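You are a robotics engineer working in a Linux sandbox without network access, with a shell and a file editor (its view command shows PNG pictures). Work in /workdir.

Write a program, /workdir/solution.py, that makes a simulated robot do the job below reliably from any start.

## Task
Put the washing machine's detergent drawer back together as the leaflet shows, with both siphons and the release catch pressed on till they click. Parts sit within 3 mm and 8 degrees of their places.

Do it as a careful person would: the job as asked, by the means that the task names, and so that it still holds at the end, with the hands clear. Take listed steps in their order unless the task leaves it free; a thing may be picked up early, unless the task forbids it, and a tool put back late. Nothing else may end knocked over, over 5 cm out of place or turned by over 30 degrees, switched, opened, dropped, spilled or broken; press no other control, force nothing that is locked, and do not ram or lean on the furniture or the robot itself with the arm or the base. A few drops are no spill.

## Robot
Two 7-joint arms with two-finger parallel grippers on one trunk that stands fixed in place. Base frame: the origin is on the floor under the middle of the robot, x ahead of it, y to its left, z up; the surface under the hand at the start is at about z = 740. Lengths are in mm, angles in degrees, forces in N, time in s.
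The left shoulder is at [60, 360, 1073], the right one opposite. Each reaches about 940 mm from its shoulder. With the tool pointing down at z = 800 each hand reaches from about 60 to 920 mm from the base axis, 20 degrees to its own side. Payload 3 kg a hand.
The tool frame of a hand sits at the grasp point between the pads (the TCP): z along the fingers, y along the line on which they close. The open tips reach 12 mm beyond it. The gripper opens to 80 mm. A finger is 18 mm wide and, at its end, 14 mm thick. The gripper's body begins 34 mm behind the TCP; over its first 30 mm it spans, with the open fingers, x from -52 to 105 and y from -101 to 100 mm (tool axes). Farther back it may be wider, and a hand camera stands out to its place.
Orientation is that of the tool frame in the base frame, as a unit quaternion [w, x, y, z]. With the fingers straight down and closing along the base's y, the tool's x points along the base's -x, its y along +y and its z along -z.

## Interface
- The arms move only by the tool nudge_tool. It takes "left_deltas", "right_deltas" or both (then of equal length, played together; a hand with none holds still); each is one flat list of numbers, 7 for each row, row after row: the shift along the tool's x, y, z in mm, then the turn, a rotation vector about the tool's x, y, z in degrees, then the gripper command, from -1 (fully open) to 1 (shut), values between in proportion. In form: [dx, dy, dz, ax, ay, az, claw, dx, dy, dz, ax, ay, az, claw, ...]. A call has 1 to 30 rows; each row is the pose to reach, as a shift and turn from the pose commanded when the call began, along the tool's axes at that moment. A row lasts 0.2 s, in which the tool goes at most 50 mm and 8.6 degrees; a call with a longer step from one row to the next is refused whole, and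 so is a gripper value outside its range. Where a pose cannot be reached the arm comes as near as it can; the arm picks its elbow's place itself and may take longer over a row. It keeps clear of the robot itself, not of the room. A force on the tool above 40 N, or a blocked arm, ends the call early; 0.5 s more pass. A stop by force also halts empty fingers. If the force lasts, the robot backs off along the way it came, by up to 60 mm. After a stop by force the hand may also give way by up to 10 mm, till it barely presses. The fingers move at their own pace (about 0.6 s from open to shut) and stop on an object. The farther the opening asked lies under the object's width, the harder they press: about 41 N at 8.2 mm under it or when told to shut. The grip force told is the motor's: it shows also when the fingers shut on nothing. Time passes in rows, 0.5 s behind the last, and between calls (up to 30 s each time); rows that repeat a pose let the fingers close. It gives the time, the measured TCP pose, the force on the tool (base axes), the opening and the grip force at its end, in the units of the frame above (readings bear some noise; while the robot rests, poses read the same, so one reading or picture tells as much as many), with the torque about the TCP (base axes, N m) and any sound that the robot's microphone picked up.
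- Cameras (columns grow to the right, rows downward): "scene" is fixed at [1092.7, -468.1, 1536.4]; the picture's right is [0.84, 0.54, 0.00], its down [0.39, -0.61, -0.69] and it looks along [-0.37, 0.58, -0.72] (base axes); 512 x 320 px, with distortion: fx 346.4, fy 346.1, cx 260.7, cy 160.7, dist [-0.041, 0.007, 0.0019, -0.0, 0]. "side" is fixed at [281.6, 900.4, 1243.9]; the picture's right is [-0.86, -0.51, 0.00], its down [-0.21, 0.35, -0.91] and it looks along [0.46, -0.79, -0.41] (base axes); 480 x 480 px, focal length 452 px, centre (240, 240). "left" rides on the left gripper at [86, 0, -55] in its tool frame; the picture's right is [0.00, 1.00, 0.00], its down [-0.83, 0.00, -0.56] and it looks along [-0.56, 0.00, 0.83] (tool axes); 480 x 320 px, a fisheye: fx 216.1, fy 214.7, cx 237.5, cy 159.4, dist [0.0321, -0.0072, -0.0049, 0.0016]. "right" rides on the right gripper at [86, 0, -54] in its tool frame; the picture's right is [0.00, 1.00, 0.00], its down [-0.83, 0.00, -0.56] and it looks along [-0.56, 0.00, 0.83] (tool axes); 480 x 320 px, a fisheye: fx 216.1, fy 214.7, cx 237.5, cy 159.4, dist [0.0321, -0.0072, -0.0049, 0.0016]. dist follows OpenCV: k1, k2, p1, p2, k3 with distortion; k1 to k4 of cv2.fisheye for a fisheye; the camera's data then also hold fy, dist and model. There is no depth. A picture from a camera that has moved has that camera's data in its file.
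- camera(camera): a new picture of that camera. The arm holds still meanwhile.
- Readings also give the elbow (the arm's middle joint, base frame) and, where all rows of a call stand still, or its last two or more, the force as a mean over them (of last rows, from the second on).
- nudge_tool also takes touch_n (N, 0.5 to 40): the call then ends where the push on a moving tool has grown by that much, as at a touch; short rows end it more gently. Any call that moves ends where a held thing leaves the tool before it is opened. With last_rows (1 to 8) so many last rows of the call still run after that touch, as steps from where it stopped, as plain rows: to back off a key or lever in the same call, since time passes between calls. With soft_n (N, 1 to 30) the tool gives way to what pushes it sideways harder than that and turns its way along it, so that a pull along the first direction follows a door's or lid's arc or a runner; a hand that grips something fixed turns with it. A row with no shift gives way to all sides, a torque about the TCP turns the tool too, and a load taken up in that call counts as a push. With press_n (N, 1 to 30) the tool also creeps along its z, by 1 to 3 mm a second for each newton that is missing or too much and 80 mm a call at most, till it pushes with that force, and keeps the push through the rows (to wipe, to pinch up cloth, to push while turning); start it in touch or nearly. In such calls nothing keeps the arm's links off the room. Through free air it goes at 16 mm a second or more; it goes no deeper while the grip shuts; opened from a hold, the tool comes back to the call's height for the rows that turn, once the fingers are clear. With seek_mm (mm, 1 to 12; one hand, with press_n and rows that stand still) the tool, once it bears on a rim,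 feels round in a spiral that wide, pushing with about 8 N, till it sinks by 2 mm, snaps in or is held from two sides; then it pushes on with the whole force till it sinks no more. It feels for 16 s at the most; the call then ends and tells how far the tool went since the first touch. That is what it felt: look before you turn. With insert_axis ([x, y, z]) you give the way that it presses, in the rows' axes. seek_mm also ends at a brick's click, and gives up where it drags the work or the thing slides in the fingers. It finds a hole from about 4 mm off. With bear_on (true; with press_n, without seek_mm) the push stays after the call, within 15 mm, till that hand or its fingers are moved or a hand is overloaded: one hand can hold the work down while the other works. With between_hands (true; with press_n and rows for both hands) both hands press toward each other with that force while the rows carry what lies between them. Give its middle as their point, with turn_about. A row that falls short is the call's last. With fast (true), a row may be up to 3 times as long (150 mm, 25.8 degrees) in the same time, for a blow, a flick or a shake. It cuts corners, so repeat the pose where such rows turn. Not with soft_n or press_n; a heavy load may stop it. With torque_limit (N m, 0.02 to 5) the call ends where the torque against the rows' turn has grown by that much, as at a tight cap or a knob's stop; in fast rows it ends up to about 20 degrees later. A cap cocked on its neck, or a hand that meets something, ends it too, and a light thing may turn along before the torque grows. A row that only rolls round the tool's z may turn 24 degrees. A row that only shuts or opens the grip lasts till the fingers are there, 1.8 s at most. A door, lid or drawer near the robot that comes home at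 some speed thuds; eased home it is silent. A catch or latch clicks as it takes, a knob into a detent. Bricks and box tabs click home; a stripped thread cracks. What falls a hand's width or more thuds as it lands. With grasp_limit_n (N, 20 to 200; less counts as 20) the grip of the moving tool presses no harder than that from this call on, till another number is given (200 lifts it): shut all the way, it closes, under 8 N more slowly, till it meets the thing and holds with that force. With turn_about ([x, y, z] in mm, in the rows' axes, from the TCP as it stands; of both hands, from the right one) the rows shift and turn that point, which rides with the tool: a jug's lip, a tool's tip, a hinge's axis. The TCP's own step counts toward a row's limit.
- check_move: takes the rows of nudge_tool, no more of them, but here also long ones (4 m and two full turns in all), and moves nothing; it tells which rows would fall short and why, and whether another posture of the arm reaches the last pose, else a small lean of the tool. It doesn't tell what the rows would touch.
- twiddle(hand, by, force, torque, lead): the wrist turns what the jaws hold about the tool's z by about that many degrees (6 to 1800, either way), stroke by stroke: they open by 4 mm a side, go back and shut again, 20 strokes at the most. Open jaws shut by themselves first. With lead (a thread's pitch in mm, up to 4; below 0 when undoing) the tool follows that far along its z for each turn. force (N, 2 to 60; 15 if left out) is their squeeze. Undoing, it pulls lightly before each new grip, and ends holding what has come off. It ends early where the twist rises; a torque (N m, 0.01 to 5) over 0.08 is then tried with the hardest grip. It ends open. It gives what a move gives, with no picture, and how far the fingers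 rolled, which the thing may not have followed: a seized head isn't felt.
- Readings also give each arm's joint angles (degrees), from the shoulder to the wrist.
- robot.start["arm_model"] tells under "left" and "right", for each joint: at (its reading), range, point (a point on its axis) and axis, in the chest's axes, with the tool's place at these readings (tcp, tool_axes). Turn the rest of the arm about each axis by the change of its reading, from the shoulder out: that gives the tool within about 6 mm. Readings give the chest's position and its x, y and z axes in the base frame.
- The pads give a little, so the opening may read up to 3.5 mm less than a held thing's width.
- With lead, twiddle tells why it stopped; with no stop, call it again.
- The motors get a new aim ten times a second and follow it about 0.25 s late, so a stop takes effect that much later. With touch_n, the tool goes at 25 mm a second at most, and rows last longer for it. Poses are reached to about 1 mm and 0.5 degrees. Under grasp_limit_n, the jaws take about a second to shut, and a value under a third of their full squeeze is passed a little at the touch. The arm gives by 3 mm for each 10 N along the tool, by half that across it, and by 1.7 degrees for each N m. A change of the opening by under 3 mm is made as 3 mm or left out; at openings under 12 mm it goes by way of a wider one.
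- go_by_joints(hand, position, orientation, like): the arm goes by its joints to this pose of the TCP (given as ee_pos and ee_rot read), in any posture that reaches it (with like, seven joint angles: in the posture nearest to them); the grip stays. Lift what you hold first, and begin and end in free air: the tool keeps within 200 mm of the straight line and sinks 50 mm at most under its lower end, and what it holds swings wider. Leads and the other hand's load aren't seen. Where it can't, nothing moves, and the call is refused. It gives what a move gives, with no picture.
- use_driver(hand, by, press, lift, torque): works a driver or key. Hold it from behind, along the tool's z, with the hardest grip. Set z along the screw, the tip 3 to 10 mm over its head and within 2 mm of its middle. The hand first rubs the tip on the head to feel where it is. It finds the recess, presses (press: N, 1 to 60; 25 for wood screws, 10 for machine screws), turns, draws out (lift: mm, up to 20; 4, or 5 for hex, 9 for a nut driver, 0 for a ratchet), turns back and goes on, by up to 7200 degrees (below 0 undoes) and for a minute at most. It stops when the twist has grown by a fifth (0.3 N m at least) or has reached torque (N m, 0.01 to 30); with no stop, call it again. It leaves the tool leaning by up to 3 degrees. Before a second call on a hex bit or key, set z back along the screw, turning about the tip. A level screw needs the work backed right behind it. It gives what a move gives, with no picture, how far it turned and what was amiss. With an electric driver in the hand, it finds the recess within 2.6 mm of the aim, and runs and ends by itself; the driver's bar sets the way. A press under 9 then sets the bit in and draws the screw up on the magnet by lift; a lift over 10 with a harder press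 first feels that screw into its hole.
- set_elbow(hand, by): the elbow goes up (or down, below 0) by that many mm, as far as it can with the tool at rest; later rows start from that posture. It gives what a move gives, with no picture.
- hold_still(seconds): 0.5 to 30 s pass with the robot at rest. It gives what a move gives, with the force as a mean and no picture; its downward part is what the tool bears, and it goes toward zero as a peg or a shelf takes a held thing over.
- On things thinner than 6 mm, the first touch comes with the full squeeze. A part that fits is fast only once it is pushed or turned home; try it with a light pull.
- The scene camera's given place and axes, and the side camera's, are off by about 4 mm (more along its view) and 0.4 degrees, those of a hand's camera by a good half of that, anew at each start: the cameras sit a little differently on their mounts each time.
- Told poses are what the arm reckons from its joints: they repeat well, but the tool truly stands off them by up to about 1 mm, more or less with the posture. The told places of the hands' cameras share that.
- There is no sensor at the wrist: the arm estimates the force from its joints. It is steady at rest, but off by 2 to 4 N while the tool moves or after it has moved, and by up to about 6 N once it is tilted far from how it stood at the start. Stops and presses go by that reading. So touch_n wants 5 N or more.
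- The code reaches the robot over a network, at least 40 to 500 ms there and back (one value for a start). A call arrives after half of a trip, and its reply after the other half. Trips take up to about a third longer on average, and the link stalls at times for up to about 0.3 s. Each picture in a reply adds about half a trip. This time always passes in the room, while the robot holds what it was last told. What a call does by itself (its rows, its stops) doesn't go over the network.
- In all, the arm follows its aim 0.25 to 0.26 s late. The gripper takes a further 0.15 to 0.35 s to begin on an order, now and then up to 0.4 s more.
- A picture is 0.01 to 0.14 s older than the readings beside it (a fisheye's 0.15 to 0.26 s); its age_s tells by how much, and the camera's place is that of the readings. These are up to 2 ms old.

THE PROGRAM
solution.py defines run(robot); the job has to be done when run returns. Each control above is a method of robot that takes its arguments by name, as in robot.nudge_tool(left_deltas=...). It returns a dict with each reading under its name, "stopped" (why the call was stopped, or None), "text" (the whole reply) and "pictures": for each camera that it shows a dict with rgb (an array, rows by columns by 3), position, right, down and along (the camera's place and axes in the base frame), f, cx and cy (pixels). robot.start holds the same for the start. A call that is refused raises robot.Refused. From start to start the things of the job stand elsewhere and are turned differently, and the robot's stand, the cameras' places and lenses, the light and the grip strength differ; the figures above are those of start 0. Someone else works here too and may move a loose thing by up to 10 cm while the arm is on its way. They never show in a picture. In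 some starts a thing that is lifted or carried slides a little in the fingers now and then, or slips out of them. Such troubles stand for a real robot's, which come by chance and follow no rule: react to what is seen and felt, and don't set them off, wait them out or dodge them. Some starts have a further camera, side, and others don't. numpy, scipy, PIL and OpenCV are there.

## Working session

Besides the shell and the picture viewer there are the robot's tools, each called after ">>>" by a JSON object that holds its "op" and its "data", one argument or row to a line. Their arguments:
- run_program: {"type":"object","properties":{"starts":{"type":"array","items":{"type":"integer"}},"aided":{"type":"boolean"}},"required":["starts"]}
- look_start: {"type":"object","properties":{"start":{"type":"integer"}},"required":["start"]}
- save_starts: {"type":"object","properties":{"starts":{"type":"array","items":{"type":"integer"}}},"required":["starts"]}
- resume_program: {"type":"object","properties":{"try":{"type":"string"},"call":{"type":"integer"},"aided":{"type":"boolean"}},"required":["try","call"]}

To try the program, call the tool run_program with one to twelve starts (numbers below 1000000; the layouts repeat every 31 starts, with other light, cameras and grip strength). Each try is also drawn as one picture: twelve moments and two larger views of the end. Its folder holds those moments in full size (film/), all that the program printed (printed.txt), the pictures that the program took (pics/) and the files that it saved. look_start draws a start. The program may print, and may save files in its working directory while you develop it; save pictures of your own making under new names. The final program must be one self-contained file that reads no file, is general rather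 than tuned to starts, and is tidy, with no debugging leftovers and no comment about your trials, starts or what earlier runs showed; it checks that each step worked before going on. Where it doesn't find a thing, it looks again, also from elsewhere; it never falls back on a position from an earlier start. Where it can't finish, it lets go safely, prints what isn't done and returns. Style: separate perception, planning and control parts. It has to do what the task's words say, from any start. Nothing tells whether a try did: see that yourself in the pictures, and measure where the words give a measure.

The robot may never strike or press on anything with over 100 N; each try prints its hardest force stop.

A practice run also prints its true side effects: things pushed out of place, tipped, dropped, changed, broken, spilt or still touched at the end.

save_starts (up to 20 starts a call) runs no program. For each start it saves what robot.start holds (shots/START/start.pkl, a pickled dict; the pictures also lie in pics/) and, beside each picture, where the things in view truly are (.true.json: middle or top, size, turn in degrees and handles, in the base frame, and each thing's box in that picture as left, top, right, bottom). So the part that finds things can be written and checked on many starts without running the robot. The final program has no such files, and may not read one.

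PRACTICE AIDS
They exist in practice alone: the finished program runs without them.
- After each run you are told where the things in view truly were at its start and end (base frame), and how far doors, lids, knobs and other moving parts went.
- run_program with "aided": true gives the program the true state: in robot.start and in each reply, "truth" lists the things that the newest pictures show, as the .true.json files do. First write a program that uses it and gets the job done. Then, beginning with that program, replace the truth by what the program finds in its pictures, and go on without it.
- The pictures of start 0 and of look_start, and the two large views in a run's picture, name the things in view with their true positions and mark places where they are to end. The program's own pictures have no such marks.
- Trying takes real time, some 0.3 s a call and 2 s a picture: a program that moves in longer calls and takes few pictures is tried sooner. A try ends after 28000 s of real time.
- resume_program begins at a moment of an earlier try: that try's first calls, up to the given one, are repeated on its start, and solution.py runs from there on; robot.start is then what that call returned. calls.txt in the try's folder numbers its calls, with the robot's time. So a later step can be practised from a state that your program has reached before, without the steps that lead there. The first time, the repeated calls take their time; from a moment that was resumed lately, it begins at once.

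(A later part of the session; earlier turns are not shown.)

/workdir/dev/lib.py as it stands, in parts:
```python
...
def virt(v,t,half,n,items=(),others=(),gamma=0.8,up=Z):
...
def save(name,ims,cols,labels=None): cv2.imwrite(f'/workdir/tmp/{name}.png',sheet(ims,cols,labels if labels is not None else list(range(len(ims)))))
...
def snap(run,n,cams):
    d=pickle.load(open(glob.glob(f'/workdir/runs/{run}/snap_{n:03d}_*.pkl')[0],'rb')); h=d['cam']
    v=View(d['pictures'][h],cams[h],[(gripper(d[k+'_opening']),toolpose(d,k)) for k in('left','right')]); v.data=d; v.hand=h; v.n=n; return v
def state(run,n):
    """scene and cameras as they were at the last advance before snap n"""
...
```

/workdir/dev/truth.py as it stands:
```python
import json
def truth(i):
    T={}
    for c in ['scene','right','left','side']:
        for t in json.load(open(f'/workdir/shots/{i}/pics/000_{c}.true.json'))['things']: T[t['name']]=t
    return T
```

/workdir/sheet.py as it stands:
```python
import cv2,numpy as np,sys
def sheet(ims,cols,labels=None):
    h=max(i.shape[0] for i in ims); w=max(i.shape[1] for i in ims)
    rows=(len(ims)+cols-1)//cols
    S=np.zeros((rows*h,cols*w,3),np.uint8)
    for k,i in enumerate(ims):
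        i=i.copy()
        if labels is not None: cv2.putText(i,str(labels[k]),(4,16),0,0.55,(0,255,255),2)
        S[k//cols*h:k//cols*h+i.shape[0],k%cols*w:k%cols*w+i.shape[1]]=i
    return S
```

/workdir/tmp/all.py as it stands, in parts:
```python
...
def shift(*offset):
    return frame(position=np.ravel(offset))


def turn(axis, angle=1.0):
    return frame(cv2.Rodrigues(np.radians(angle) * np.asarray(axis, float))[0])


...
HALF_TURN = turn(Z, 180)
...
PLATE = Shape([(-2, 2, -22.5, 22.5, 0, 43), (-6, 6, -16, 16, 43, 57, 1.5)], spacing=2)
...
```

```bash
cd /workdir && cat dev/lib.py dev/mock.py dev/v.py
```

```text
import glob,pickle,sys,os
os.environ.setdefault('OPENBLAS_NUM_THREADS','1')
sys.path+=['/workdir','/workdir/dev']
_src=''.join(open(f).read() for f in sorted(glob.glob('/workdir/src/[0-9]*.py')))
open('/workdir/tmp/all.py','w').write(_src)
exec(compile(_src,'/workdir/tmp/all.py','exec'))
from sheet import sheet
def toolpose(d,h):
    q=d[h+'_ee_rot']; return frame(Rotation.from_quat([q[1],q[2],q[3],q[0]]).as_matrix(),d[h+'_ee_pos'])
CAM=frame(np.array([[0,1,0],[-0.8267,0,-0.5625],[-0.5625,0,0.8267]]).T,(86,0,-54.5))
def newmounts(): return {h:Camera(CAM) for h in('left','right')}
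def load(run,tag='',mounts=None):
    mounts=mounts or newmounts(); V=[]
    for f in sorted(glob.glob(f'/workdir/runs/{run}*/snap_*{tag}*.pkl')):
        d=pickle.load(open(f,'rb')); h=d['cam']
        v=View(d['pictures'][h],mounts[h],[(gripper(d[k+'_opening']),toolpose(d,k)) for k in('left','right')]); v.data=d; v.hand=h; V.append(v)
    return V
def virt(v,t,half,n,items=(),others=(),gamma=0.8,up=Z):
    t=np.asarray(t,float); c=v.pose[:3,3]; a=unit(t-c); ex=unit(np.cross(a,up)); ey=np.cross(a,ex)
    hw,hh=half if isinstance(half,tuple) else (half,half); res=2*hw/n
    u,w=np.meshgrid(np.arange(-hw,hw,res),np.arange(-hh,hh,res))
    px=v.project(t+u[...,None]*ex+w[...,None]*ey)[0].astype(np.float32)
    im=cv2.remap(v.rgb[...,::-1].copy(),px,None,cv2.INTER_CUBIC); im=(255*(im/255.)**gamma).astype(np.uint8)
    for k,(shape,pose) in enumerate(items):
        p=apply(pose,shape.outline(apply(inverse(pose),c))[0]); p=p[v.sees(p,[*others,*(x for j,x in enumerate(items) if j!=k)])]
        q=(p-c)/((p-c)@a)[:,None]*np.linalg.norm(t-c)
        for x,y in zip((q@ex+hw)/res,(q@ey+hh)/res): cv2.circle(im,(int(round(x*4)),int(round(y*4))),4,[(0,0,255),(255,0,255),(0,255,0)][k%3],-1,cv2.LINE_AA,2)
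    return im
def save(name,ims,cols,labels=None): cv2.imwrite(f'/workdir/tmp/{name}.png',sheet(ims,cols,labels if labels is not None else list(range(len(ims)))))
def dims(bodyviews,span=2,others=()):
    """linear solve for face offsets; bodyviews: list of (Unknown, views)"""
    sh=bodyviews[0][0].shape; nb=len(sh.boxes); n=6*nb+7*len(sh.cylinders)
    A=np.eye(n)/3**2; b=np.zeros(n)
    for body,views in bodyviews:
      for v in views:
        t=edge_terms(body,v,others,span)
        if t is None: continue
        off,cl,jb,_,idx,_=t; E=sh.edges[idx]; m=jb[:,:3]@body.tail[:3,:3]; J=np.zeros((len(off),n))
        for i,e in enumerate(E):
            o=int(e[13])
            if o<0: continue
            if o<nb:
                for nn in (e[6:9],e[9:12]):
                    ax=int(np.abs(nn).argmax()); J[i,6*o+2*ax+(nn[ax]>0)]=m[i,ax]
            else:
                k=6*nb+7*(o-nb); J[i,k:k+2]=m[i,:2]
                if not e[6:9].any(): J[i,k+2]=np.linalg.norm(m[i])
                else:
                    J[i,k+3+(e[8]>0)]=m[i,2]; c=sh.cylinders[o-nb]; rad=unit(np.r_[e[:2]-c[:2],0])
                    J[i,k+2 if rad@e[9:12]>0 else k+5+(e[8]>0)]=m[i]@rad
        w=cl/(1+(off/(0.5*span))**2)**2; A+=(J.T*w)@J; b+=(J.T*w)@off
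    x=np.linalg.solve(A,b); s=np.sqrt(np.diag(np.linalg.inv(A)))
    f=lambda v,k: f'{v+x[k]:7.1f}'+(' ' if s[k]<.3 else '~' if s[k]<1 else '?')
    for o,bx in enumerate(sh.boxes): print('box',o,*[f(bx[k],6*o+k) for k in range(6)],'  d',np.round(x[6*o:6*o+6],1))
    for o,c in enumerate(sh.cylinders): print('cyl',o,*[f(c[k],6*nb+7*o+k) for k in range(7)])
np.set_printoptions(suppress=True,precision=2,linewidth=170)
_d=open('/workdir/dev/dbg.py').read(); exec(_d[_d.index('def tpose'):])
from truth import truth
def startviews(i):
    d=pickle.load(open(f'/workdir/shots/{i}/start.pkl','rb')); m=newmounts(); V=[]
    for h in ('left','right'):
        v=View(d['pictures'][h],m[h],[(gripper(d[k+'_opening']),toolpose(d,k)) for k in('left','right')]); v.data=d; v.hand=h; V.append(v)
    return V
class FakeRobot:
    def __init__(s,i): s.start=pickle.load(open(f'/workdir/shots/{i%31}/start.pkl','rb'))
def snap(run,n,cams):
    d=pickle.load(open(glob.glob(f'/workdir/runs/{run}/snap_{n:03d}_*.pkl')[0],'rb')); h=d['cam']
    v=View(d['pictures'][h],cams[h],[(gripper(d[k+'_opening']),toolpose(d,k)) for k in('left','right')]); v.data=d; v.hand=h; v.n=n; return v
def state(run,n):
    """scene and cameras as they were at the last advance before snap n"""
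    call=pickle.load(open(glob.glob(f'/workdir/runs/{run}/snap_{n:03d}_*.pkl')[0],'rb'))['call']
    fs=sorted(glob.glob(f'/workdir/runs/{run}/state_*.pkl')); f=[x for x in fs if int(x[-8:-4])<call][-1]
    s=pickle.load(open(f,'rb')); sc=Scene(); cams=newmounts()
    for t in [*sc.things,sc.leaflet]: t.pose=s['poses'][t.name]
    for t in sc.things: t.facing=s['facing'][t.name]
    sc.by={t.name:t for t in sc.things}; sc.seated={sc.by[k]:v for k,v in s['seated'].items()}; sc.low,sc.high=s['low'],s['high']
    for h in cams: cams[h].mount.delta=s['mounts'][h]; cams[h].table_tints=list(s['tints'][h])
    sc.hold=s['hold']
    return sc,cams
def over(v,items,others=(),k=2):
    im=cv2.resize(v.rgb[...,::-1],None,fx=k,fy=k,interpolation=cv2.INTER_CUBIC)
    for j,(shape,pose) in enumerate(items):
        p=apply(pose,shape.outline(apply(inverse(pose),v.eye))[0]); p=p[v.sees(p,others)]
        for x,y in (v.project(p)[0]+.5)*k-.5: cv2.circle(im,(int(round(x*4)),int(round(y*4))),4,[(0,0,255),(0,255,0),(255,0,255)][j%3],-1,cv2.LINE_AA,2)
    return im
def charted(r):
    c=pickle.load(open('/workdir/tmp/charts.pkl','rb'))[r]; V=load(r)[:len(c['own'])]; sc=Scene()
    for v,o,m in zip(V,c['own'],c['mount']): v.own.delta=o; v.mount.delta=m
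    for t in [*sc.things,sc.leaflet]: t.pose=c['poses'][t.name]
    sc.by={t.name:t for t in sc.things}; sc.low,sc.high=c['low'],c['high']
    return sc,V
RUNS=[f'011_start{i}' for i in range(31,42)]+['009_start19','009_start27','012_start34','012_start36','012_start51']
exec(open('/workdir/dev/lib.py').read())
import time
NAMES={'shell':'detergent drawer shell','blue siphon':'blue siphon','green siphon':'green siphon','cover':'siphon cover','release catch':'release catch','sieve':'fluff sieve','gate':'liquid gate','basket':'tab basket','front panel':'front panel','block':'slotted block'}
class Fake:
    def __init__(s,i): s.start=pickle.load(open(f'/workdir/shots/{i}/start.pkl','rb'))
def setup(i):
    rig=Rig(Fake(i)); rig.reading=dict(rig.reading); T=truth(i); sc=Scene()
    for th in [sc.shell,sc.block,*sc.parts]:
        if NAMES[th.name] in T: _,B,tail=tpose(T[NAMES[th.name]]); th.pose=B@tail
    if sc.block.pose is None:
        a,b=sc.parts[4].pose,sc.parts[5].pose
        if a is not None and b is not None: sc.block.pose=raised(between(a,b,.5),-6)
    far=max(apply(t.pose,t.shape.corners)[:,0].max() for t in [sc.shell,*sc.parts] if t.pose is not None and abs(t.middle[1])<260)
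    sc.leaflet.pose=shift(max(far+40,920),0,TABLE); sc.low,sc.high=np.array([400,-710.]),np.array([1100,710.])
    if os.path.exists(f'/workdir/tmp/room{i}.pkl'): sc.low,sc.high,sc.leaflet.pose=pickle.load(open(f'/workdir/tmp/room{i}.pkl','rb'))
    return rig,sc,Planner(rig,sc)
def put(rig,h,P,o=None):
    q=rig.arms[h].solve(P[None])[0][0]; x,y,z,w=Rotation.from_matrix(P[:3,:3]).as_quat()
    rig.reading.update({h+'_ee_pos':P[:3,3].copy(),h+'_ee_rot':[w,x,y,z],h+'_joint angles':q})
    if o is not None: rig.reading[h+'_opening']=o
    return q
def tilt(P): return np.degrees(np.arccos(np.clip(-P[2,2],-1,1)))
def park(h): return shift(400,430*(1 if h=='left' else -1),1040)@DOWN
def go(pl,h,P,hold=None):
    pl.rig.asked[h]=pl.rig.opening(h); r=next(pl.routes(h,P,hold),None)
    if r is None: raise Setback('no route '+h)
    top=max(p[2,3] for p in r[0]); return put(pl.rig,h,P),top+(0 if r[1] is None else 0.5)
def sim(i,verbose):
    rig,sc,pl=setup(i); out=[]; t0=time.time()
    for h in HANDS: put(rig,h,park(h))
    for th in [sc.shell,*sc.parts]:
        if th.pose is None: out.append(th.name+'?'); continue
        try:
          for k in range(4):
            t=time.time()
            if th is sc.shell:
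                poses,c=pl.shell_places()
                if apart(poses[0],th.pose)[0]<1: out.append('stay'); break
            hold,th.pose=pl.choose_grasp(th); h=hold.hand; G=th.pose@inverse(hold.grasp); P0=th.pose
            put(rig,opposite(h),park(opposite(h)),80); rig.reading[h+'_opening']=hold.width+11
            go(pl,h,raised(G,50)); q=put(rig,h,G,hold.width)
            pose,home=pl.choose_place(hold); S=pose@inverse(hold.grasp)
            q2,top=go(pl,h,raised(S,th.entry+14 if home else 5 if th is sc.shell else 15),hold)
            o=""; sc.put(th,rig.tool(h)@hold.grasp)
            if home:
                tools,eyes,c=pl.viewpoints(opposite(h),apply(raised(pose,th.entry+3),th.shape.corners[:8]),(200,260,340),(25,40,56))
                k=c.argmin(); o=f'obs {c[k]:.1f} {eyes[k]-pose[:3,3]}'; go(pl,opposite(h),tools[k]); go(pl,opposite(h),park(opposite(h)))
            put(rig,h,S); sc.put(th,pose)
            if home: sc.seated[th]=inverse(sc.shell.pose)@pose
            out.append(f'{th.name[:3]}{h[0].upper()}{tilt(G):.0f}/{tilt(S):.0f}'+('' if home else '~')+(f'({pose[0,3]:.0f},{pose[1,3]:.0f},{heading(pose[:3,0]):.0f} h{top-G[2,3]:.0f})' if th is sc.shell else ''))
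            if verbose: print(out[-1],P0[:3,3],'->',pose[:3,3],'w',hold.width,'q',q.round(),q2.round(),'top',round(top,1),o,f'{time.time()-t:.1f}s')
            if home or th is sc.shell: break
        except Setback as e: out.append(f'FAIL {th.name}: {e}')
    print(i,*out,f'{time.time()-t0:.0f}s',flush=True)
if __name__=='__main__':
    for a in sys.argv[2:]: sim(int(a),sys.argv[1]=='v')
exec(open('/workdir/dev/lib.py').read())
run=sys.argv[1]; ims=[]
for n in map(int,sys.argv[2:]):
    v=snap(run,n,newmounts()); ims.append(cv2.resize((255*(v.rgb[...,::-1]/255.)**0.8).astype(np.uint8),None,fx=1.3,fy=1.3,interpolation=cv2.INTER_CUBIC))
save('a',ims,min(3,len(ims)),sys.argv[2:])
```

```bash
cd /workdir && ./lg 013_start34 10 60
```

```text
-- locate (sieve (v0 v1 v2 v3 v4 v5 v6 v7 v8 v9)) -> True (<521 c0.80 e0.42> <89 c0.40 e0.20> <92 c0.49 e0.28>) [795.7 -343.2 746.1 y106.6 t0.0] err [-1.3 0.76 0.56] tilt 0
mounts [array([0.08, 0.81, 2.25, 0.27, 0.28, 0.04]), array([ 1.56, -0.95, 2.49, -0.03, -0.17, -0.06])] [array([0.45, 0.42, 0.4 , 0.05, 0.05, 0.06]), array([0.45, 0.4 , 0.4 , 0.05, 0.05, 0.06])] room [ 410. -660.] [1110. 660.] [973
 cover err [-0.3 -1.42 -0.38] tilt 0
 block err [-0.7 0.2 0.18] tilt 0
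 basket err [ 0.69 -0.5 0.9 ] tilt 0
 gate err [0.35 0.87 0.51] tilt 0
 release catch err [-0.85 0.11 -0.51] tilt 0
 blue siphon err [ 0.69 -0.97 1.11] tilt 90
 green siphon err [-0.8 0.92 1.25] tilt 90
 front panel err [ 0.2 -0.64 0.09] tilt 0
 sieve err [-1.05 0.64 0.33] tilt 0

== advance (shell)
== pick (shell)
-- choose_grasp (shell) -> (Hold(right shell w3) [740.5 11.5 741.2 y45.2 t0.3])
-- track (shell v10) -> True (<23651 c0.83 e0.75> <23551 c0.83 e0.68>) [738.7 11.2 740.4 y45.1 t0.3] err [-1.64 -0.05 0.4 ] tilt 0
-- track (shell v11) -> True (<17130 c0.77 e0.71> <17959 c0.80 e0.36>) [738.2 11.5 740.1 y45.1 t0.2] err [-2.12 0.25 0.1 ] tilt 0
-- choose_place (Hold(right shell w3)) -> ([520.0 20.0 740.1 y90.1 t0.2] False)
== put_down ([520.0 20.0 740.1 y90.1 t0.2])
-- gauge (Hold(right shell w3) (v12) False) -> True (((0.65 661 [ 0.11 1.32 0.01 -0.08 0.22 0.25] [0.05 0.11 0.07 0.04 0.08 0.04]))) [520.0 19.1 744.9 y89.8 t0.3] err [-1.01 -1.96 -0.11] tilt 0
-- track (shell v13) -> True (<10163 c0.60 e0.74> <10313 c0.60 e0.41>) [521.0 20.0 739.6 y90.1 t0.4] err [-1.08 -1.04 -0.41] tilt 0
== advance (blue siphon)
== inspect (blue siphon)
-- track (blue siphon v14) -> True (<127 c0.50 e0.69> <128 c0.50 e0.69> (bore -1 0.83 155.86 0.44)) [687.1 262.0 750.1 y-175.1 t90.1] err [-0.3 0.57 1.09] tilt 90
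== pick (blue siphon)
-- choose_grasp (blue siphon) -> (Hold(left blue siphon w19) [687.1 262.0 750.1 y4.9 t90.1])
-- track (blue siphon v15) -> True (<124 c0.47 e0.57> <145 c0.49 e0.59> (bore -1 0.87 115.34 -0.02)) [690.3 260.5 750.3 y4.1 t90.0] err [ 2.84 -0.82 1.33] tilt 90
-- track (blue siphon v16) -> True (<0 c0.00 e0.43> <-10 c0.00 e0.12> (bore -1 0.99 98.72 -0.16)) [690.2 260.6 750.2 y-2.5 t90.0] err [ 2.77 -0.81 1.16] tilt 90
-- choose_place (Hold(left blue siphon w19)) -> ([520.0 280.0 740.0 y180.0 t0.0] False)
== put_down ([520.0 280.0 740.0 y180.0 t0.0])
-- gauge (Hold(left blue siphon w19) (v17) False) -> True (((0.54 31 [ 1.42 -0.62 0.61 0.1 -1.49 0.06] [2.18 0.31 1.88 0.58 1.36 0.56]))) [520.0 279.0 751.3 y179.8 t1.6] err [-0.44 -0.01 -8.18] tilt 2
-- track (blue siphon v18) -> False (<-41 c0.08 e0.09> <319 c0.81 e0.20>) [520.0 280.0 740.0 y180.0 t0.0] err [20. -6. 5.5] tilt 88
!! SETBACK the blue siphon is not where it was
== advance (blue siphon)
== find (blue siphon)
-- locate (blue siphon (v19 v20) 160) -> True (<266 c0.67 e0.61>) [515.4 283.7 749.5 y-14.7 t90.0] err [1.22 0.6 0.47] tilt 88
== inspect (blue siphon)
-- track (blue siphon v21) -> True (<96 c0.48 e0.62> <102 c0.48 e0.62> (bore 1 0.83 157.56 0.48)) [513.6 284.8 749.6 y169.1 t89.9] err [-0.64 1.51 0.58] tilt 88
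== pick (blue siphon)
-- choose_grasp (blue siphon) -> (Hold(right blue siphon w19) [513.6 284.8 749.6 y169.1 t89.9])
!! SETBACK there is no clear way for the right hand
== advance (blue siphon)
== pick (blue siphon)
-- choose_grasp (blue siphon) -> (Hold(right blue siphon w19) [513.6 284.8 749.6 y169.1 t89.9])
!! SETBACK there is no clear way for the right hand
== advance (blue siphon)
== pick (blue siphon)
-- choose_grasp (blue siphon) -> (Hold(right blue siphon w19) [513.6 284.8 749.6 y169.1 t89.9])
!! SETBACK there is no clear way for the right hand
== advance (blue siphon)
== pick (blue siphon)
```

View /workdir/tmp/a.png

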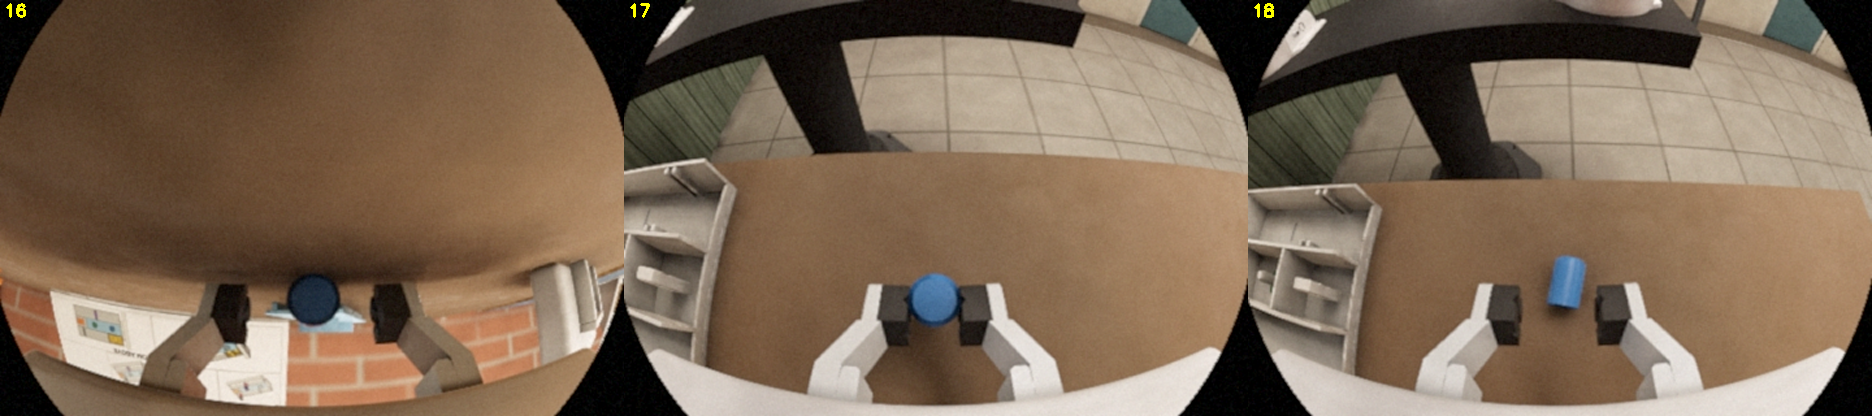

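```bash
cd /workdir && grep -n "advance (sieve)" runs/013_start36/log.txt | head; awk '/advance \(sieve\)/{c++} c>=1' runs/013_start36/log.txt | sed 's/  */ /g' | cut -c1-250 | sed -n 1,110p
```

```text
440:== advance (sieve)
486:== advance (sieve)
540:== advance (sieve)
587:== advance (sieve)
== advance (sieve)
== pick (sieve)
-- choose_grasp (sieve) -> (Hold(right sieve w12) [825.5 -330.6 745.4 y98.3 t0.0]) 0.2s
 [308] t=524.4 nudge l n=1 [710.2, 33.5, 916.0] F [0.9, 1.1, 0.8] o 80.0 q [18, 50, 4, 65, 23, 78, -122]
 [309] t=528.0 go_by l n=0 {'like': [-11.0, -34.0, -1.0, 156.0, -0.0, 58.0, -11.0]} [399.8, 430.3, 1039.8] F [-0.7, 0.7, 1.6] o 80.0 q [-11, -34, -1, 156, 0, 58, -11]
 [310] t=529.0 nudge l n=1 [399.9, 430.2, 1039.8] F [0.5, 0.5, 0.9] o 80.0 q [-11, -34, -1, 156, 0, 58, -11]
 [311] t=530.6 nudge r n=4 [606.3, -69.1, 864.8] F [1.8, 0.7, -0.5] o 39.9 q [27, 28, 1, 112, -3, 40, -104]
 [312] t=533.9 go_by r n=0 {'like': [2.0, 54.0, 0.0, 66.0, -0.0, 60.0, -6.0]} [825.4, -330.8, 863.8] F [-1.2, -1.3, 2.2] o 39.9 q [2, 54, 0, 66, 0, 60, -6]
 [313] t=535.0 nudge r n=1 [826.1, -330.5, 844.3] F [1.4, -0.1, 1.5] o 39.9 q [2, 56, 0, 65, 0, 59, -6]
 [314] snap 68 right
-- track (sieve v68) -> True (<576 c0.84 e0.58> <578 c0.84 e0.57>) [824.6 -329.1 745.4 y98.2 t0.1] err [-2.39 1.88 -0.14] tilt 0 0.1s
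 [315] t=537.1 nudge r n=4 [824.3, -329.7, 834.3] F [0.7, -0.9, 2.1] o 39.9 q [2, 57, 0, 66, 0, 58, -6]
 [316] t=539.9 nudge r n=10 {'touch_n': 12} [824.6, -329.1, 798.9] F [0.9, -0.7, 0.1] o 39.9 q [3, 60, 0, 65, 0, 55, -6]
 [317] snap 69 right
-- track (sieve v69) -> True (<667 c0.73 e0.48> <665 c0.74 e0.38>) [824.2 -328.9 745.2 y97.9 t0.1] err [-2.75 2.16 -0.26] tilt 0 0.1s
 [318] t=542.3 nudge r n=3 [824.6, -329.1, 798.8] F [0.8, -0.7, -0.1] o 11.3 q [3, 60, 0, 65, 0, 55, -6]
-- choose_place (Hold(right sieve w12)) -> ([633.9 -28.5 741.4 y134.4 t0.3] True) 0.0s
== insert ([633.9 -28.5 741.4 y134.4 t0.3])
 [319] t=544.3 nudge r n=6 [824.5, -329.2, 898.7] F [0.2, 0.5, 1.0] o 11.3 q [3, 51, 0, 66, 0, 63, -6]
 [320] t=546.3 go_by r n=0 {'like': [29.0, 31.0, 1.0, 101.0, -1.0, 48.0, -14.0]} [633.5, -28.2, 898.6] F [0.7, -1.2, 1.5] o 11.3 q [28, 31, 2, 100, -2, 48, -14]
 [321] t=547.9 nudge r n=4 [634.6, -27.5, 849.9] F [2.0, 1.4, 0.7] o 11.3 q [28, 36, 2, 101, -2, 43, -13]
 [322] t=549.3 nudge l n=1 [400.0, 429.8, 1040.1] F [-1.8, 0.7, 1.6] o 80.0 q [-11, -34, 0, 156, 0, 58, -11]
 [323] t=553.0 go_by l n=0 {'like': [16.0, 47.0, 3.0, 57.0, 12.0, 83.0, -119.0]} [752.5, 87.8, 998.3] F [1.6, 2.6, -0.1] o 80.0 q [16, 47, 3, 57, 12, 83, -119]
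 [324] t=554.0 nudge l n=1 [752.5, 88.1, 998.8] F [1.5, 2.6, 0.0] o 80.0 q [16, 47, 3, 57, 12, 83, -119]
== line_up ([85.0 49.0 3.0 y180.0 t0.0] 42)
 [325] snap 70 left
 [326] snap 71 right
-- gauge (Hold(right sieve w12) (v70 v71) True) -> True (((0.61 156 [-0.84 0.64 0.56 0.58 -0.66 -0.2 ] [1.07 0.37 0.66 0.32 2.49 0.36]) (0.71 932 [ 1. 1.12 -0.02 -0.02 -0.06 0.02] [0.44 0.43 0.31 0.12 0.11 0.09]))) [635.4 -27.1 795.7 y134.4 t0.9] err
 [327] t=558.0 nudge r n=10 [634.7, -28.1, 837.8] F [1.4, 1.3, 2.6] o 11.3 q [28, 38, 2, 100, -2, 43, -14]
== line_up ([85.0 49.0 3.0 y180.0 t0.0] 39 (0 0))
 [328] snap 72 left
 [329] snap 73 right
-- gauge (Hold(right sieve w12) (v72 v73) True) -> True (((0.63 156 [-1.56 0.27 1.24 0.36 1.67 -0.28] [0.86 0.36 0.7 0.26 0.93 0.37]) (0.68 824 [-0.27 -0.18 -0.09 -0.07 0.02 0.05] [0.43 0.43 0.31 0.13 0.12 0.09]))) [634.8 -27.5 785.9 y134.7 t1.9] err
 [330] t=561.6 nudge r n=8 [633.9, -28.6, 831.6] F [2.2, 0.3, 2.0] o 11.1 q [28, 38, 2, 101, -1, 41, -14]
 [331] t=563.6 nudge r n=6 [634.2, -28.5, 824.3] F [1.8, 0.0, 1.1] o 11.1 q [28, 38, 2, 101, -2, 40, -14]
== push_home ([85.0 49.0 3.0 y180.0 t0.0])
 [332] t=566.2 nudge r n=9 [634.9, -28.8, 796.8] F [-0.8, -1.6, 10.8] o 11.1 q [27, 42, 3, 100, -1, 38, -14]
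 [333] t=567.5 nudge r n=2 [635.1, -28.7, 796.7] F [-0.9, -0.8, 13.9] o 11.1 q [27, 42, 3, 100, -1, 37, -14]
 [334] t=568.7 nudge r n=2 [635.3, -28.6, 796.6] F [-2.9, -2.1, 18.0] o 11.1 q [27, 42, 3, 100, -1, 37, -14]
 [335] t=570.1 nudge r n=3 [634.8, -28.8, 796.7] F [1.3, 1.0, 3.2] o 11.1 q [27, 42, 3, 101, -1, 37, -14]
 [336] t=571.6 nudge r n=3 [634.3, -29.0, 796.3] F [1.0, -0.1, 0.4] o 21.2 q [27, 42, 3, 101, -1, 37, -14]
 [337] t=573.5 nudge r n=5 [633.6, -29.2, 840.5] F [0.9, -0.1, -0.3] o 21.2 q [27, 36, 3, 102, -1, 41, -14]
 [338] snap 74 left
 [339] snap 75 right
-- misfit (sieve (v74 v75)) -> (5.55 0.95) (((0.43 142 [-0.97 -0.79 1.39 0.11 -0.19 -0.84] [0.77 0.78 0.96 1.37 1.35 0.59]) (0.70 826 [ 0.56 0.64 -0.06 -0.02 -0.05 0.12] [0.45 0.45 0.31 0.12 0.11 0.09]))) [634.5 -27.2 746.8 y133.8 t0.5] err [-1.73 -0
-- insert ([633.9 -28.5 741.4 y134.4 t0.3]) -> None (((0.43 142 [-0.97 -0.79 1.39 0.11 -0.19 -0.84] [0.77 0.78 0.96 1.37 1.35 0.59]) (0.70 826 [ 0.56 0.64 -0.06 -0.02 -0.05 0.12] [0.45 0.45 0.31 0.12 0.11 0.09])) (5.55 0.95)) 1.6s
== advance (sieve)
== pick (sieve)
-- choose_grasp (sieve) -> (Hold(right sieve w12) [634.5 -27.2 746.8 y133.8 t0.5]) 0.4s
 [340] t=576.0 nudge l n=1 [752.5, 88.4, 999.0] F [1.4, 1.6, 0.4] o 80.0 q [16, 47, 3, 57, 12, 83, -119]
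 [341] t=579.8 go_by l n=0 {'like': [-11.0, -34.0, -1.0, 156.0, -0.0, 58.0, -11.0]} [399.4, 430.4, 1039.9] F [1.2, 1.8, -0.2] o 80.0 q [-11, -34, -1, 156, 0, 58, -11]
 [342] t=580.8 nudge l n=1 [400.0, 429.4, 1039.9] F [0.0, 1.6, -0.2] o 80.0 q [-11, -34, -1, 156, 0, 58, -11]
 [343] t=582.2 nudge r n=3 [634.1, -26.8, 845.5] F [0.2, -1.9, -1.1] o 40.1 q [28, 36, 2, 101, -2, 43, -12]
 [344] snap 76 right
-- track (sieve v76) -> True (<-2 c0.37 e0.40> <40 c0.68 e0.21>) [633.6 -27.1 746.8 y134.7 t0.5] err [-2.67 -0.05 2.28] tilt 1 0.1s
 [345] t=584.4 nudge r n=4 [633.7, -26.8, 835.2] F [-0.4, -1.1, 0.0] o 40.1 q [28, 38, 2, 101, -3, 42, -13]
 [346] t=587.0 nudge r n=9 {'touch_n': 12} [633.2, -27.1, 800.1] F [1.0, 0.5, 3.0] o 40.1 q [28, 41, 2, 100, -3, 38, -12]
 [347] snap 77 right
-- track (sieve v77) -> False (<-77 c0.30 e0.25> <21 c0.30 e0.17>) [633.6 -27.1 746.8 y134.7 t0.5] err [-2.67 -0.05 2.28] tilt 1 0.1s
 [348] t=589.6 nudge r n=6 [632.7, -27.1, 845.5] F [0.4, 0.2, -0.4] o 40.1 q [28, 36, 2, 102, -3, 42, -13]
 [349] snap 78 right
-- track (sieve v78) -> True (<-4 c0.36 e0.36> <43 c0.67 e0.20>) [633.4 -27.2 746.8 y134.5 t0.5] err [-2.8 -0.11 2.27] tilt 1 0.1s
 [350] t=591.8 nudge r n=4 [633.1, -27.0, 835.5] F [1.2, 0.8, 0.7] o 40.1 q [28, 37, 2, 101, -3, 41, -12]
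 [351] t=594.6 nudge r n=10 {'touch_n': 12} [633.4, -27.2, 800.5] F [-0.5, -0.7, 2.9] o 40.1 q [28, 41, 2, 100, -3, 38, -12]
 [352] t=596.3 nudge r n=3 [632.9, -27.0, 800.2] F [-0.9, -1.2, 2.4] o 11.1 q [28, 41, 3, 100, -3, 39, -13]
-- choose_place (Hold(right sieve w12)) -> ([635.3 -26.6 741.4 y134.6 t0.4] True) 0.0s
== insert ([635.3 -26.6 741.4 y134.6 t0.4])
 [353] t=598.4 nudge r n=6 [635.4, -26.2, 850.1] F [-1.1, 0.8, 1.1] o 11.1 q [27, 36, 3, 100, -3, 44, -13]
 [354] t=599.8 nudge l n=1 [400.0, 429.5, 1039.9] F [-0.2, 1.3, -0.9] o 80.0 q [-11, -34, -1, 156, 0, 58, -11]
 [355] t=603.7 go_by l n=0 {'like': [16.0, 48.0, 3.0, 57.0, 12.0, 83.0, -119.0]} [753.6, 88.6, 998.6] F [0.4, 1.3, 0.1] o 80.0 q [16, 48, 2, 56, 12, 83, -119]
 [356] t=604.7 nudge l n=1 [753.7, 89.1, 998.8] F [0.4, 1.4, 0.1] o 80.0 q [16, 48, 2, 56, 12, 83, -119]
== line_up ([85.0 49.0 3.0 y180.0 t0.0] 42)
 [357] snap 79 left
 [358] snap 80 right
-- gauge (Hold(right sieve w12) (v79 v80) True) -> True (((0.64 156 [-1.53 0.66 1.92 0.17 0.9 0.44] [0.9 0.36 0.8 0.26 0.86 0.38]) (0.65 901 [-1.08 0.86 0.15 -0.01 0.03 0.31] [0.45 0.44 0.31 0.13 0.12 0.1 ]))) [635.7 -25.7 794.7 y134.1 t1.1] err [-1.
 [359] t=608.4 nudge r n=9 [634.0, -26.2, 838.6] F [0.8, 2.1, 2.1] o 11.1 q [27, 37, 4, 101, -2, 42, -14]
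== line_up ([85.0 49.0 3.0 y180.0 t0.0] 39 (0 0))
 [360] snap 81 left
 [361] snap 82 right
-- gauge (Hold(right sieve w12) (v81 v82) True) -> True (((0.59 156 [-1.99 0.28 1.98 -0.01 1.35 -0.04] [0.84 0.37 0.74 0.27 0.95 0.39]) (0.68 824 [-0.63 0.42 0.01 0.04 0.01 -0.07] [0.44 0.43 0.31 0.13 0.12 0.09]))) [634.7 -24.2 781.3 y134.7 t1.7] err
 [362] t=611.4 nudge r n=5 [631.7, -27.5, 837.9] F [1.1, 2.2, 1.1] o 11.1 q [28, 36, 2, 103, -1, 40, -15]
 [363] t=612.5 nudge r n=2 [631.6, -27.2, 837.8] F [1.5, 1.2, 1.4] o 11.1 q [28, 36, 2, 103, -1, 39, -15]
 [364] t=613.7 nudge r n=2 [631.9, -28.3, 837.6] F [1.3, 1.0, 1.3] o 11.1 q [28, 36, 2, 103, -1, 39, -15]
 [365] t=614.9 nudge r n=2 [631.9, -28.3, 837.6] F [1.3, 0.9, 1.3] o 11.1 q [28, 36, 2, 103, -1, 39, -15]
 [366] t=616.1 nudge r n=2 [631.6, -27.3, 837.5] F [1.6, 0.8, 1.6] o 11.1 q [28, 36, 2, 103, -1, 39, -15]
 [367] t=617.3 nudge r n=2 [632.3, -26.8, 838.1] F [0.9, 1.6, 2.1] o 11.1 q [28, 37, 2, 102, -1, 40, -15]
 [368] t=618.5 nudge r n=2 [632.2, -28.1, 838.2] F [0.3, 2.7, 2.5] o 11.1 q [28, 36, 2, 103, -1, 39, -15]
 [369] t=620.5 nudge r n=6 [632.1, -28.2, 830.3] F [0.4, 2.9, 2.0] o 11.1 q [28, 37, 2, 103, -1, 38, -15]
== push_home ([85.0 49.0 3.0 y180.0 t0.0])
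 [370] t=623.3 nudge r n=10 [632.6, -27.9, 800.7] F [-1.1, 1.5, 8.4] o 11.1 q [28, 41, 2, 102, -1, 36, -15]
 [371] t=624.6 nudge r n=2 [632.9, -27.7, 800.7] F [-1.4, 1.2, 13.5] o 11.1 q [28, 41, 2, 102, -1, 36, -15]
 [372] t=625.8 nudge r n=2 [633.4, -27.2, 800.5] F [-1.5, 1.1, 16.8] o 11.1 q [28, 41, 2, 101, -1, 37, -14]
 [373] t=627.0 nudge r n=2 [633.9, -26.7, 800.1] F [-1.2, 0.9, 20.3] o 11.1 q [28, 41, 2, 101, -1, 36, -14]
 [374] t=628.3 nudge r n=3 [631.9, -27.8, 799.8] F [1.9, 1.9, 2.8] o 11.1 q [28, 41, 2, 102, -1, 36, -15]
 [375] t=630.1 nudge r n=3 [631.9, -27.8, 799.8] F [1.4, 1.7, 2.7] o 21.2 q [28, 41, 2, 102, -1, 36, -15]
 [376] t=631.9 nudge r n=5 [631.8, -27.9, 844.5] F [1.9, 0.9, 0.5] o 21.2 q [28, 36, 2, 103, -1, 40, -15]
 [377] snap 83 left
 [378] snap 84 right
-- misfit (sieve (v83 v84)) -> (6.30 0.97) (((0.35 146 [ 0.82 0.3 -1.39 -0.89 -0.26 -0.33] [0.84 0.84 1. 1.4 1.38 0.65]) (0.68 833 [-0.39 -0.56 -0.02 -0.03 0.06 -0.29] [0.46 0.45 0.31 0.12 0.11 0.09]))) [634.2 -26.0 747.6 y134.3 t1.2] err [-0. 1.63 3
-- insert ([635.3 -26.6 741.4 y134.6 t0.4]) -> None (((0.35 146 [ 0.82 0.3 -1.39 -0.89 -0.26 -0.33] [0.84 0.84 1. 1.4 1.38 0.65]) (0.68 833 [-0.39 -0.56 -0.02 -0.03 0.06 -0.29] [0.46 0.45 0.31 0.12 0.11 0.09])) (6.30 0.97)) 1.6s
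== advance (sieve)
== pick (sieve)
-- choose_grasp (sieve) -> (Hold(right sieve w12) [634.2 -26.0 747.6 y134.3 t1.2]) 0.4s
 [379] t=634.5 nudge l n=1 [753.9, 89.4, 999.7] F [-0.5, 0.9, -0.6] o 80.0 q [16, 48, 2, 56, 12, 83, -119]
 [380] t=638.4 go_by l n=0 {'like': [-11.0, -34.0, -1.0, 156.0, -0.0, 58.0, -11.0]} [399.8, 430.1, 1040.2] F [0.9, 1.8, -1.1] o 80.0 q [-11, -34, -1, 156, 0, 58, -11]
 [381] t=639.3 nudge l n=1 [400.0, 429.9, 1040.3] F [0.8, 1.9, -1.1] o 80.0 q [-11, -34, -1, 156, 0, 58, -11]
 [382] t=641.2 nudge r n=3 [633.4, -24.9, 846.7] F [0.5, -0.6, 0.4] o 40.1 q [30, 37, 1, 100, -3, 44, -12]
 [383] snap 85 right
-- track (sieve v85) -> True (<-42 c0.26 e0.35> <37 c0.68 e0.24>) [632.1 -26.3 747.5 y134.8 t1.2] err [-2.09 1.27 3.01] tilt 0 0.1s
 [384] t=643.3 nudge r n=4 [632.2, -24.6, 835.9] F [0.3, 0.1, -0.4] o 40.1 q [30, 38, 1, 100, -3, 43, -12]
```

```bash
cd /workdir && cat > dev/t25.py <<'E'
exec(open('/workdir/dev/lib.py').read())
run='013_start36'
sc,cams=state(run,74)
S=sc.by['sieve']; ims=[]
seat=shift(85,49,3)@HALF_TURN
for n in (70,71,74,75):
    v=snap(run,n,cams)
    T={t['name']:t for t in v.data['truth']}
    t=T['fluff sieve']; print(n,t['centre'],t['foot_top_z'],t['yaw'],t['tilt'],t.get('size'), T.get('detergent drawer shell',{}).get('centre'))
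    P=shift(t['centre'])@turn(Z,t['yaw'])@shift(0,0,-28.5)
    ims.append(virt(v,t['centre'],50,450,gamma=1.0))
    ims.append(virt(v,t['centre'],50,450,[(PLATE,P)],gamma=1.0))
save('a',ims,4)
E
python dev/t25.py
```

```text
70 [637.0, -27.0, 826.0] [797.0, 854.0] -45.0 1 [12.0, 45.0, 57.0] [537.0, 3.0, 760.0]
71 [637.0, -27.0, 826.0] [797.0, 854.0] -45.0 1 [12.0, 45.0, 57.0] [537.0, 3.0, 760.0]
74 [636.0, -27.0, 773.0] [744.0, 801.0] -45.0 1 [12.0, 45.0, 57.0] [538.0, 3.0, 760.0]
75 [636.0, -27.0, 773.0] [744.0, 801.0] -45.0 1 [12.0, 45.0, 57.0] [538.0, 3.0, 760.0]
```

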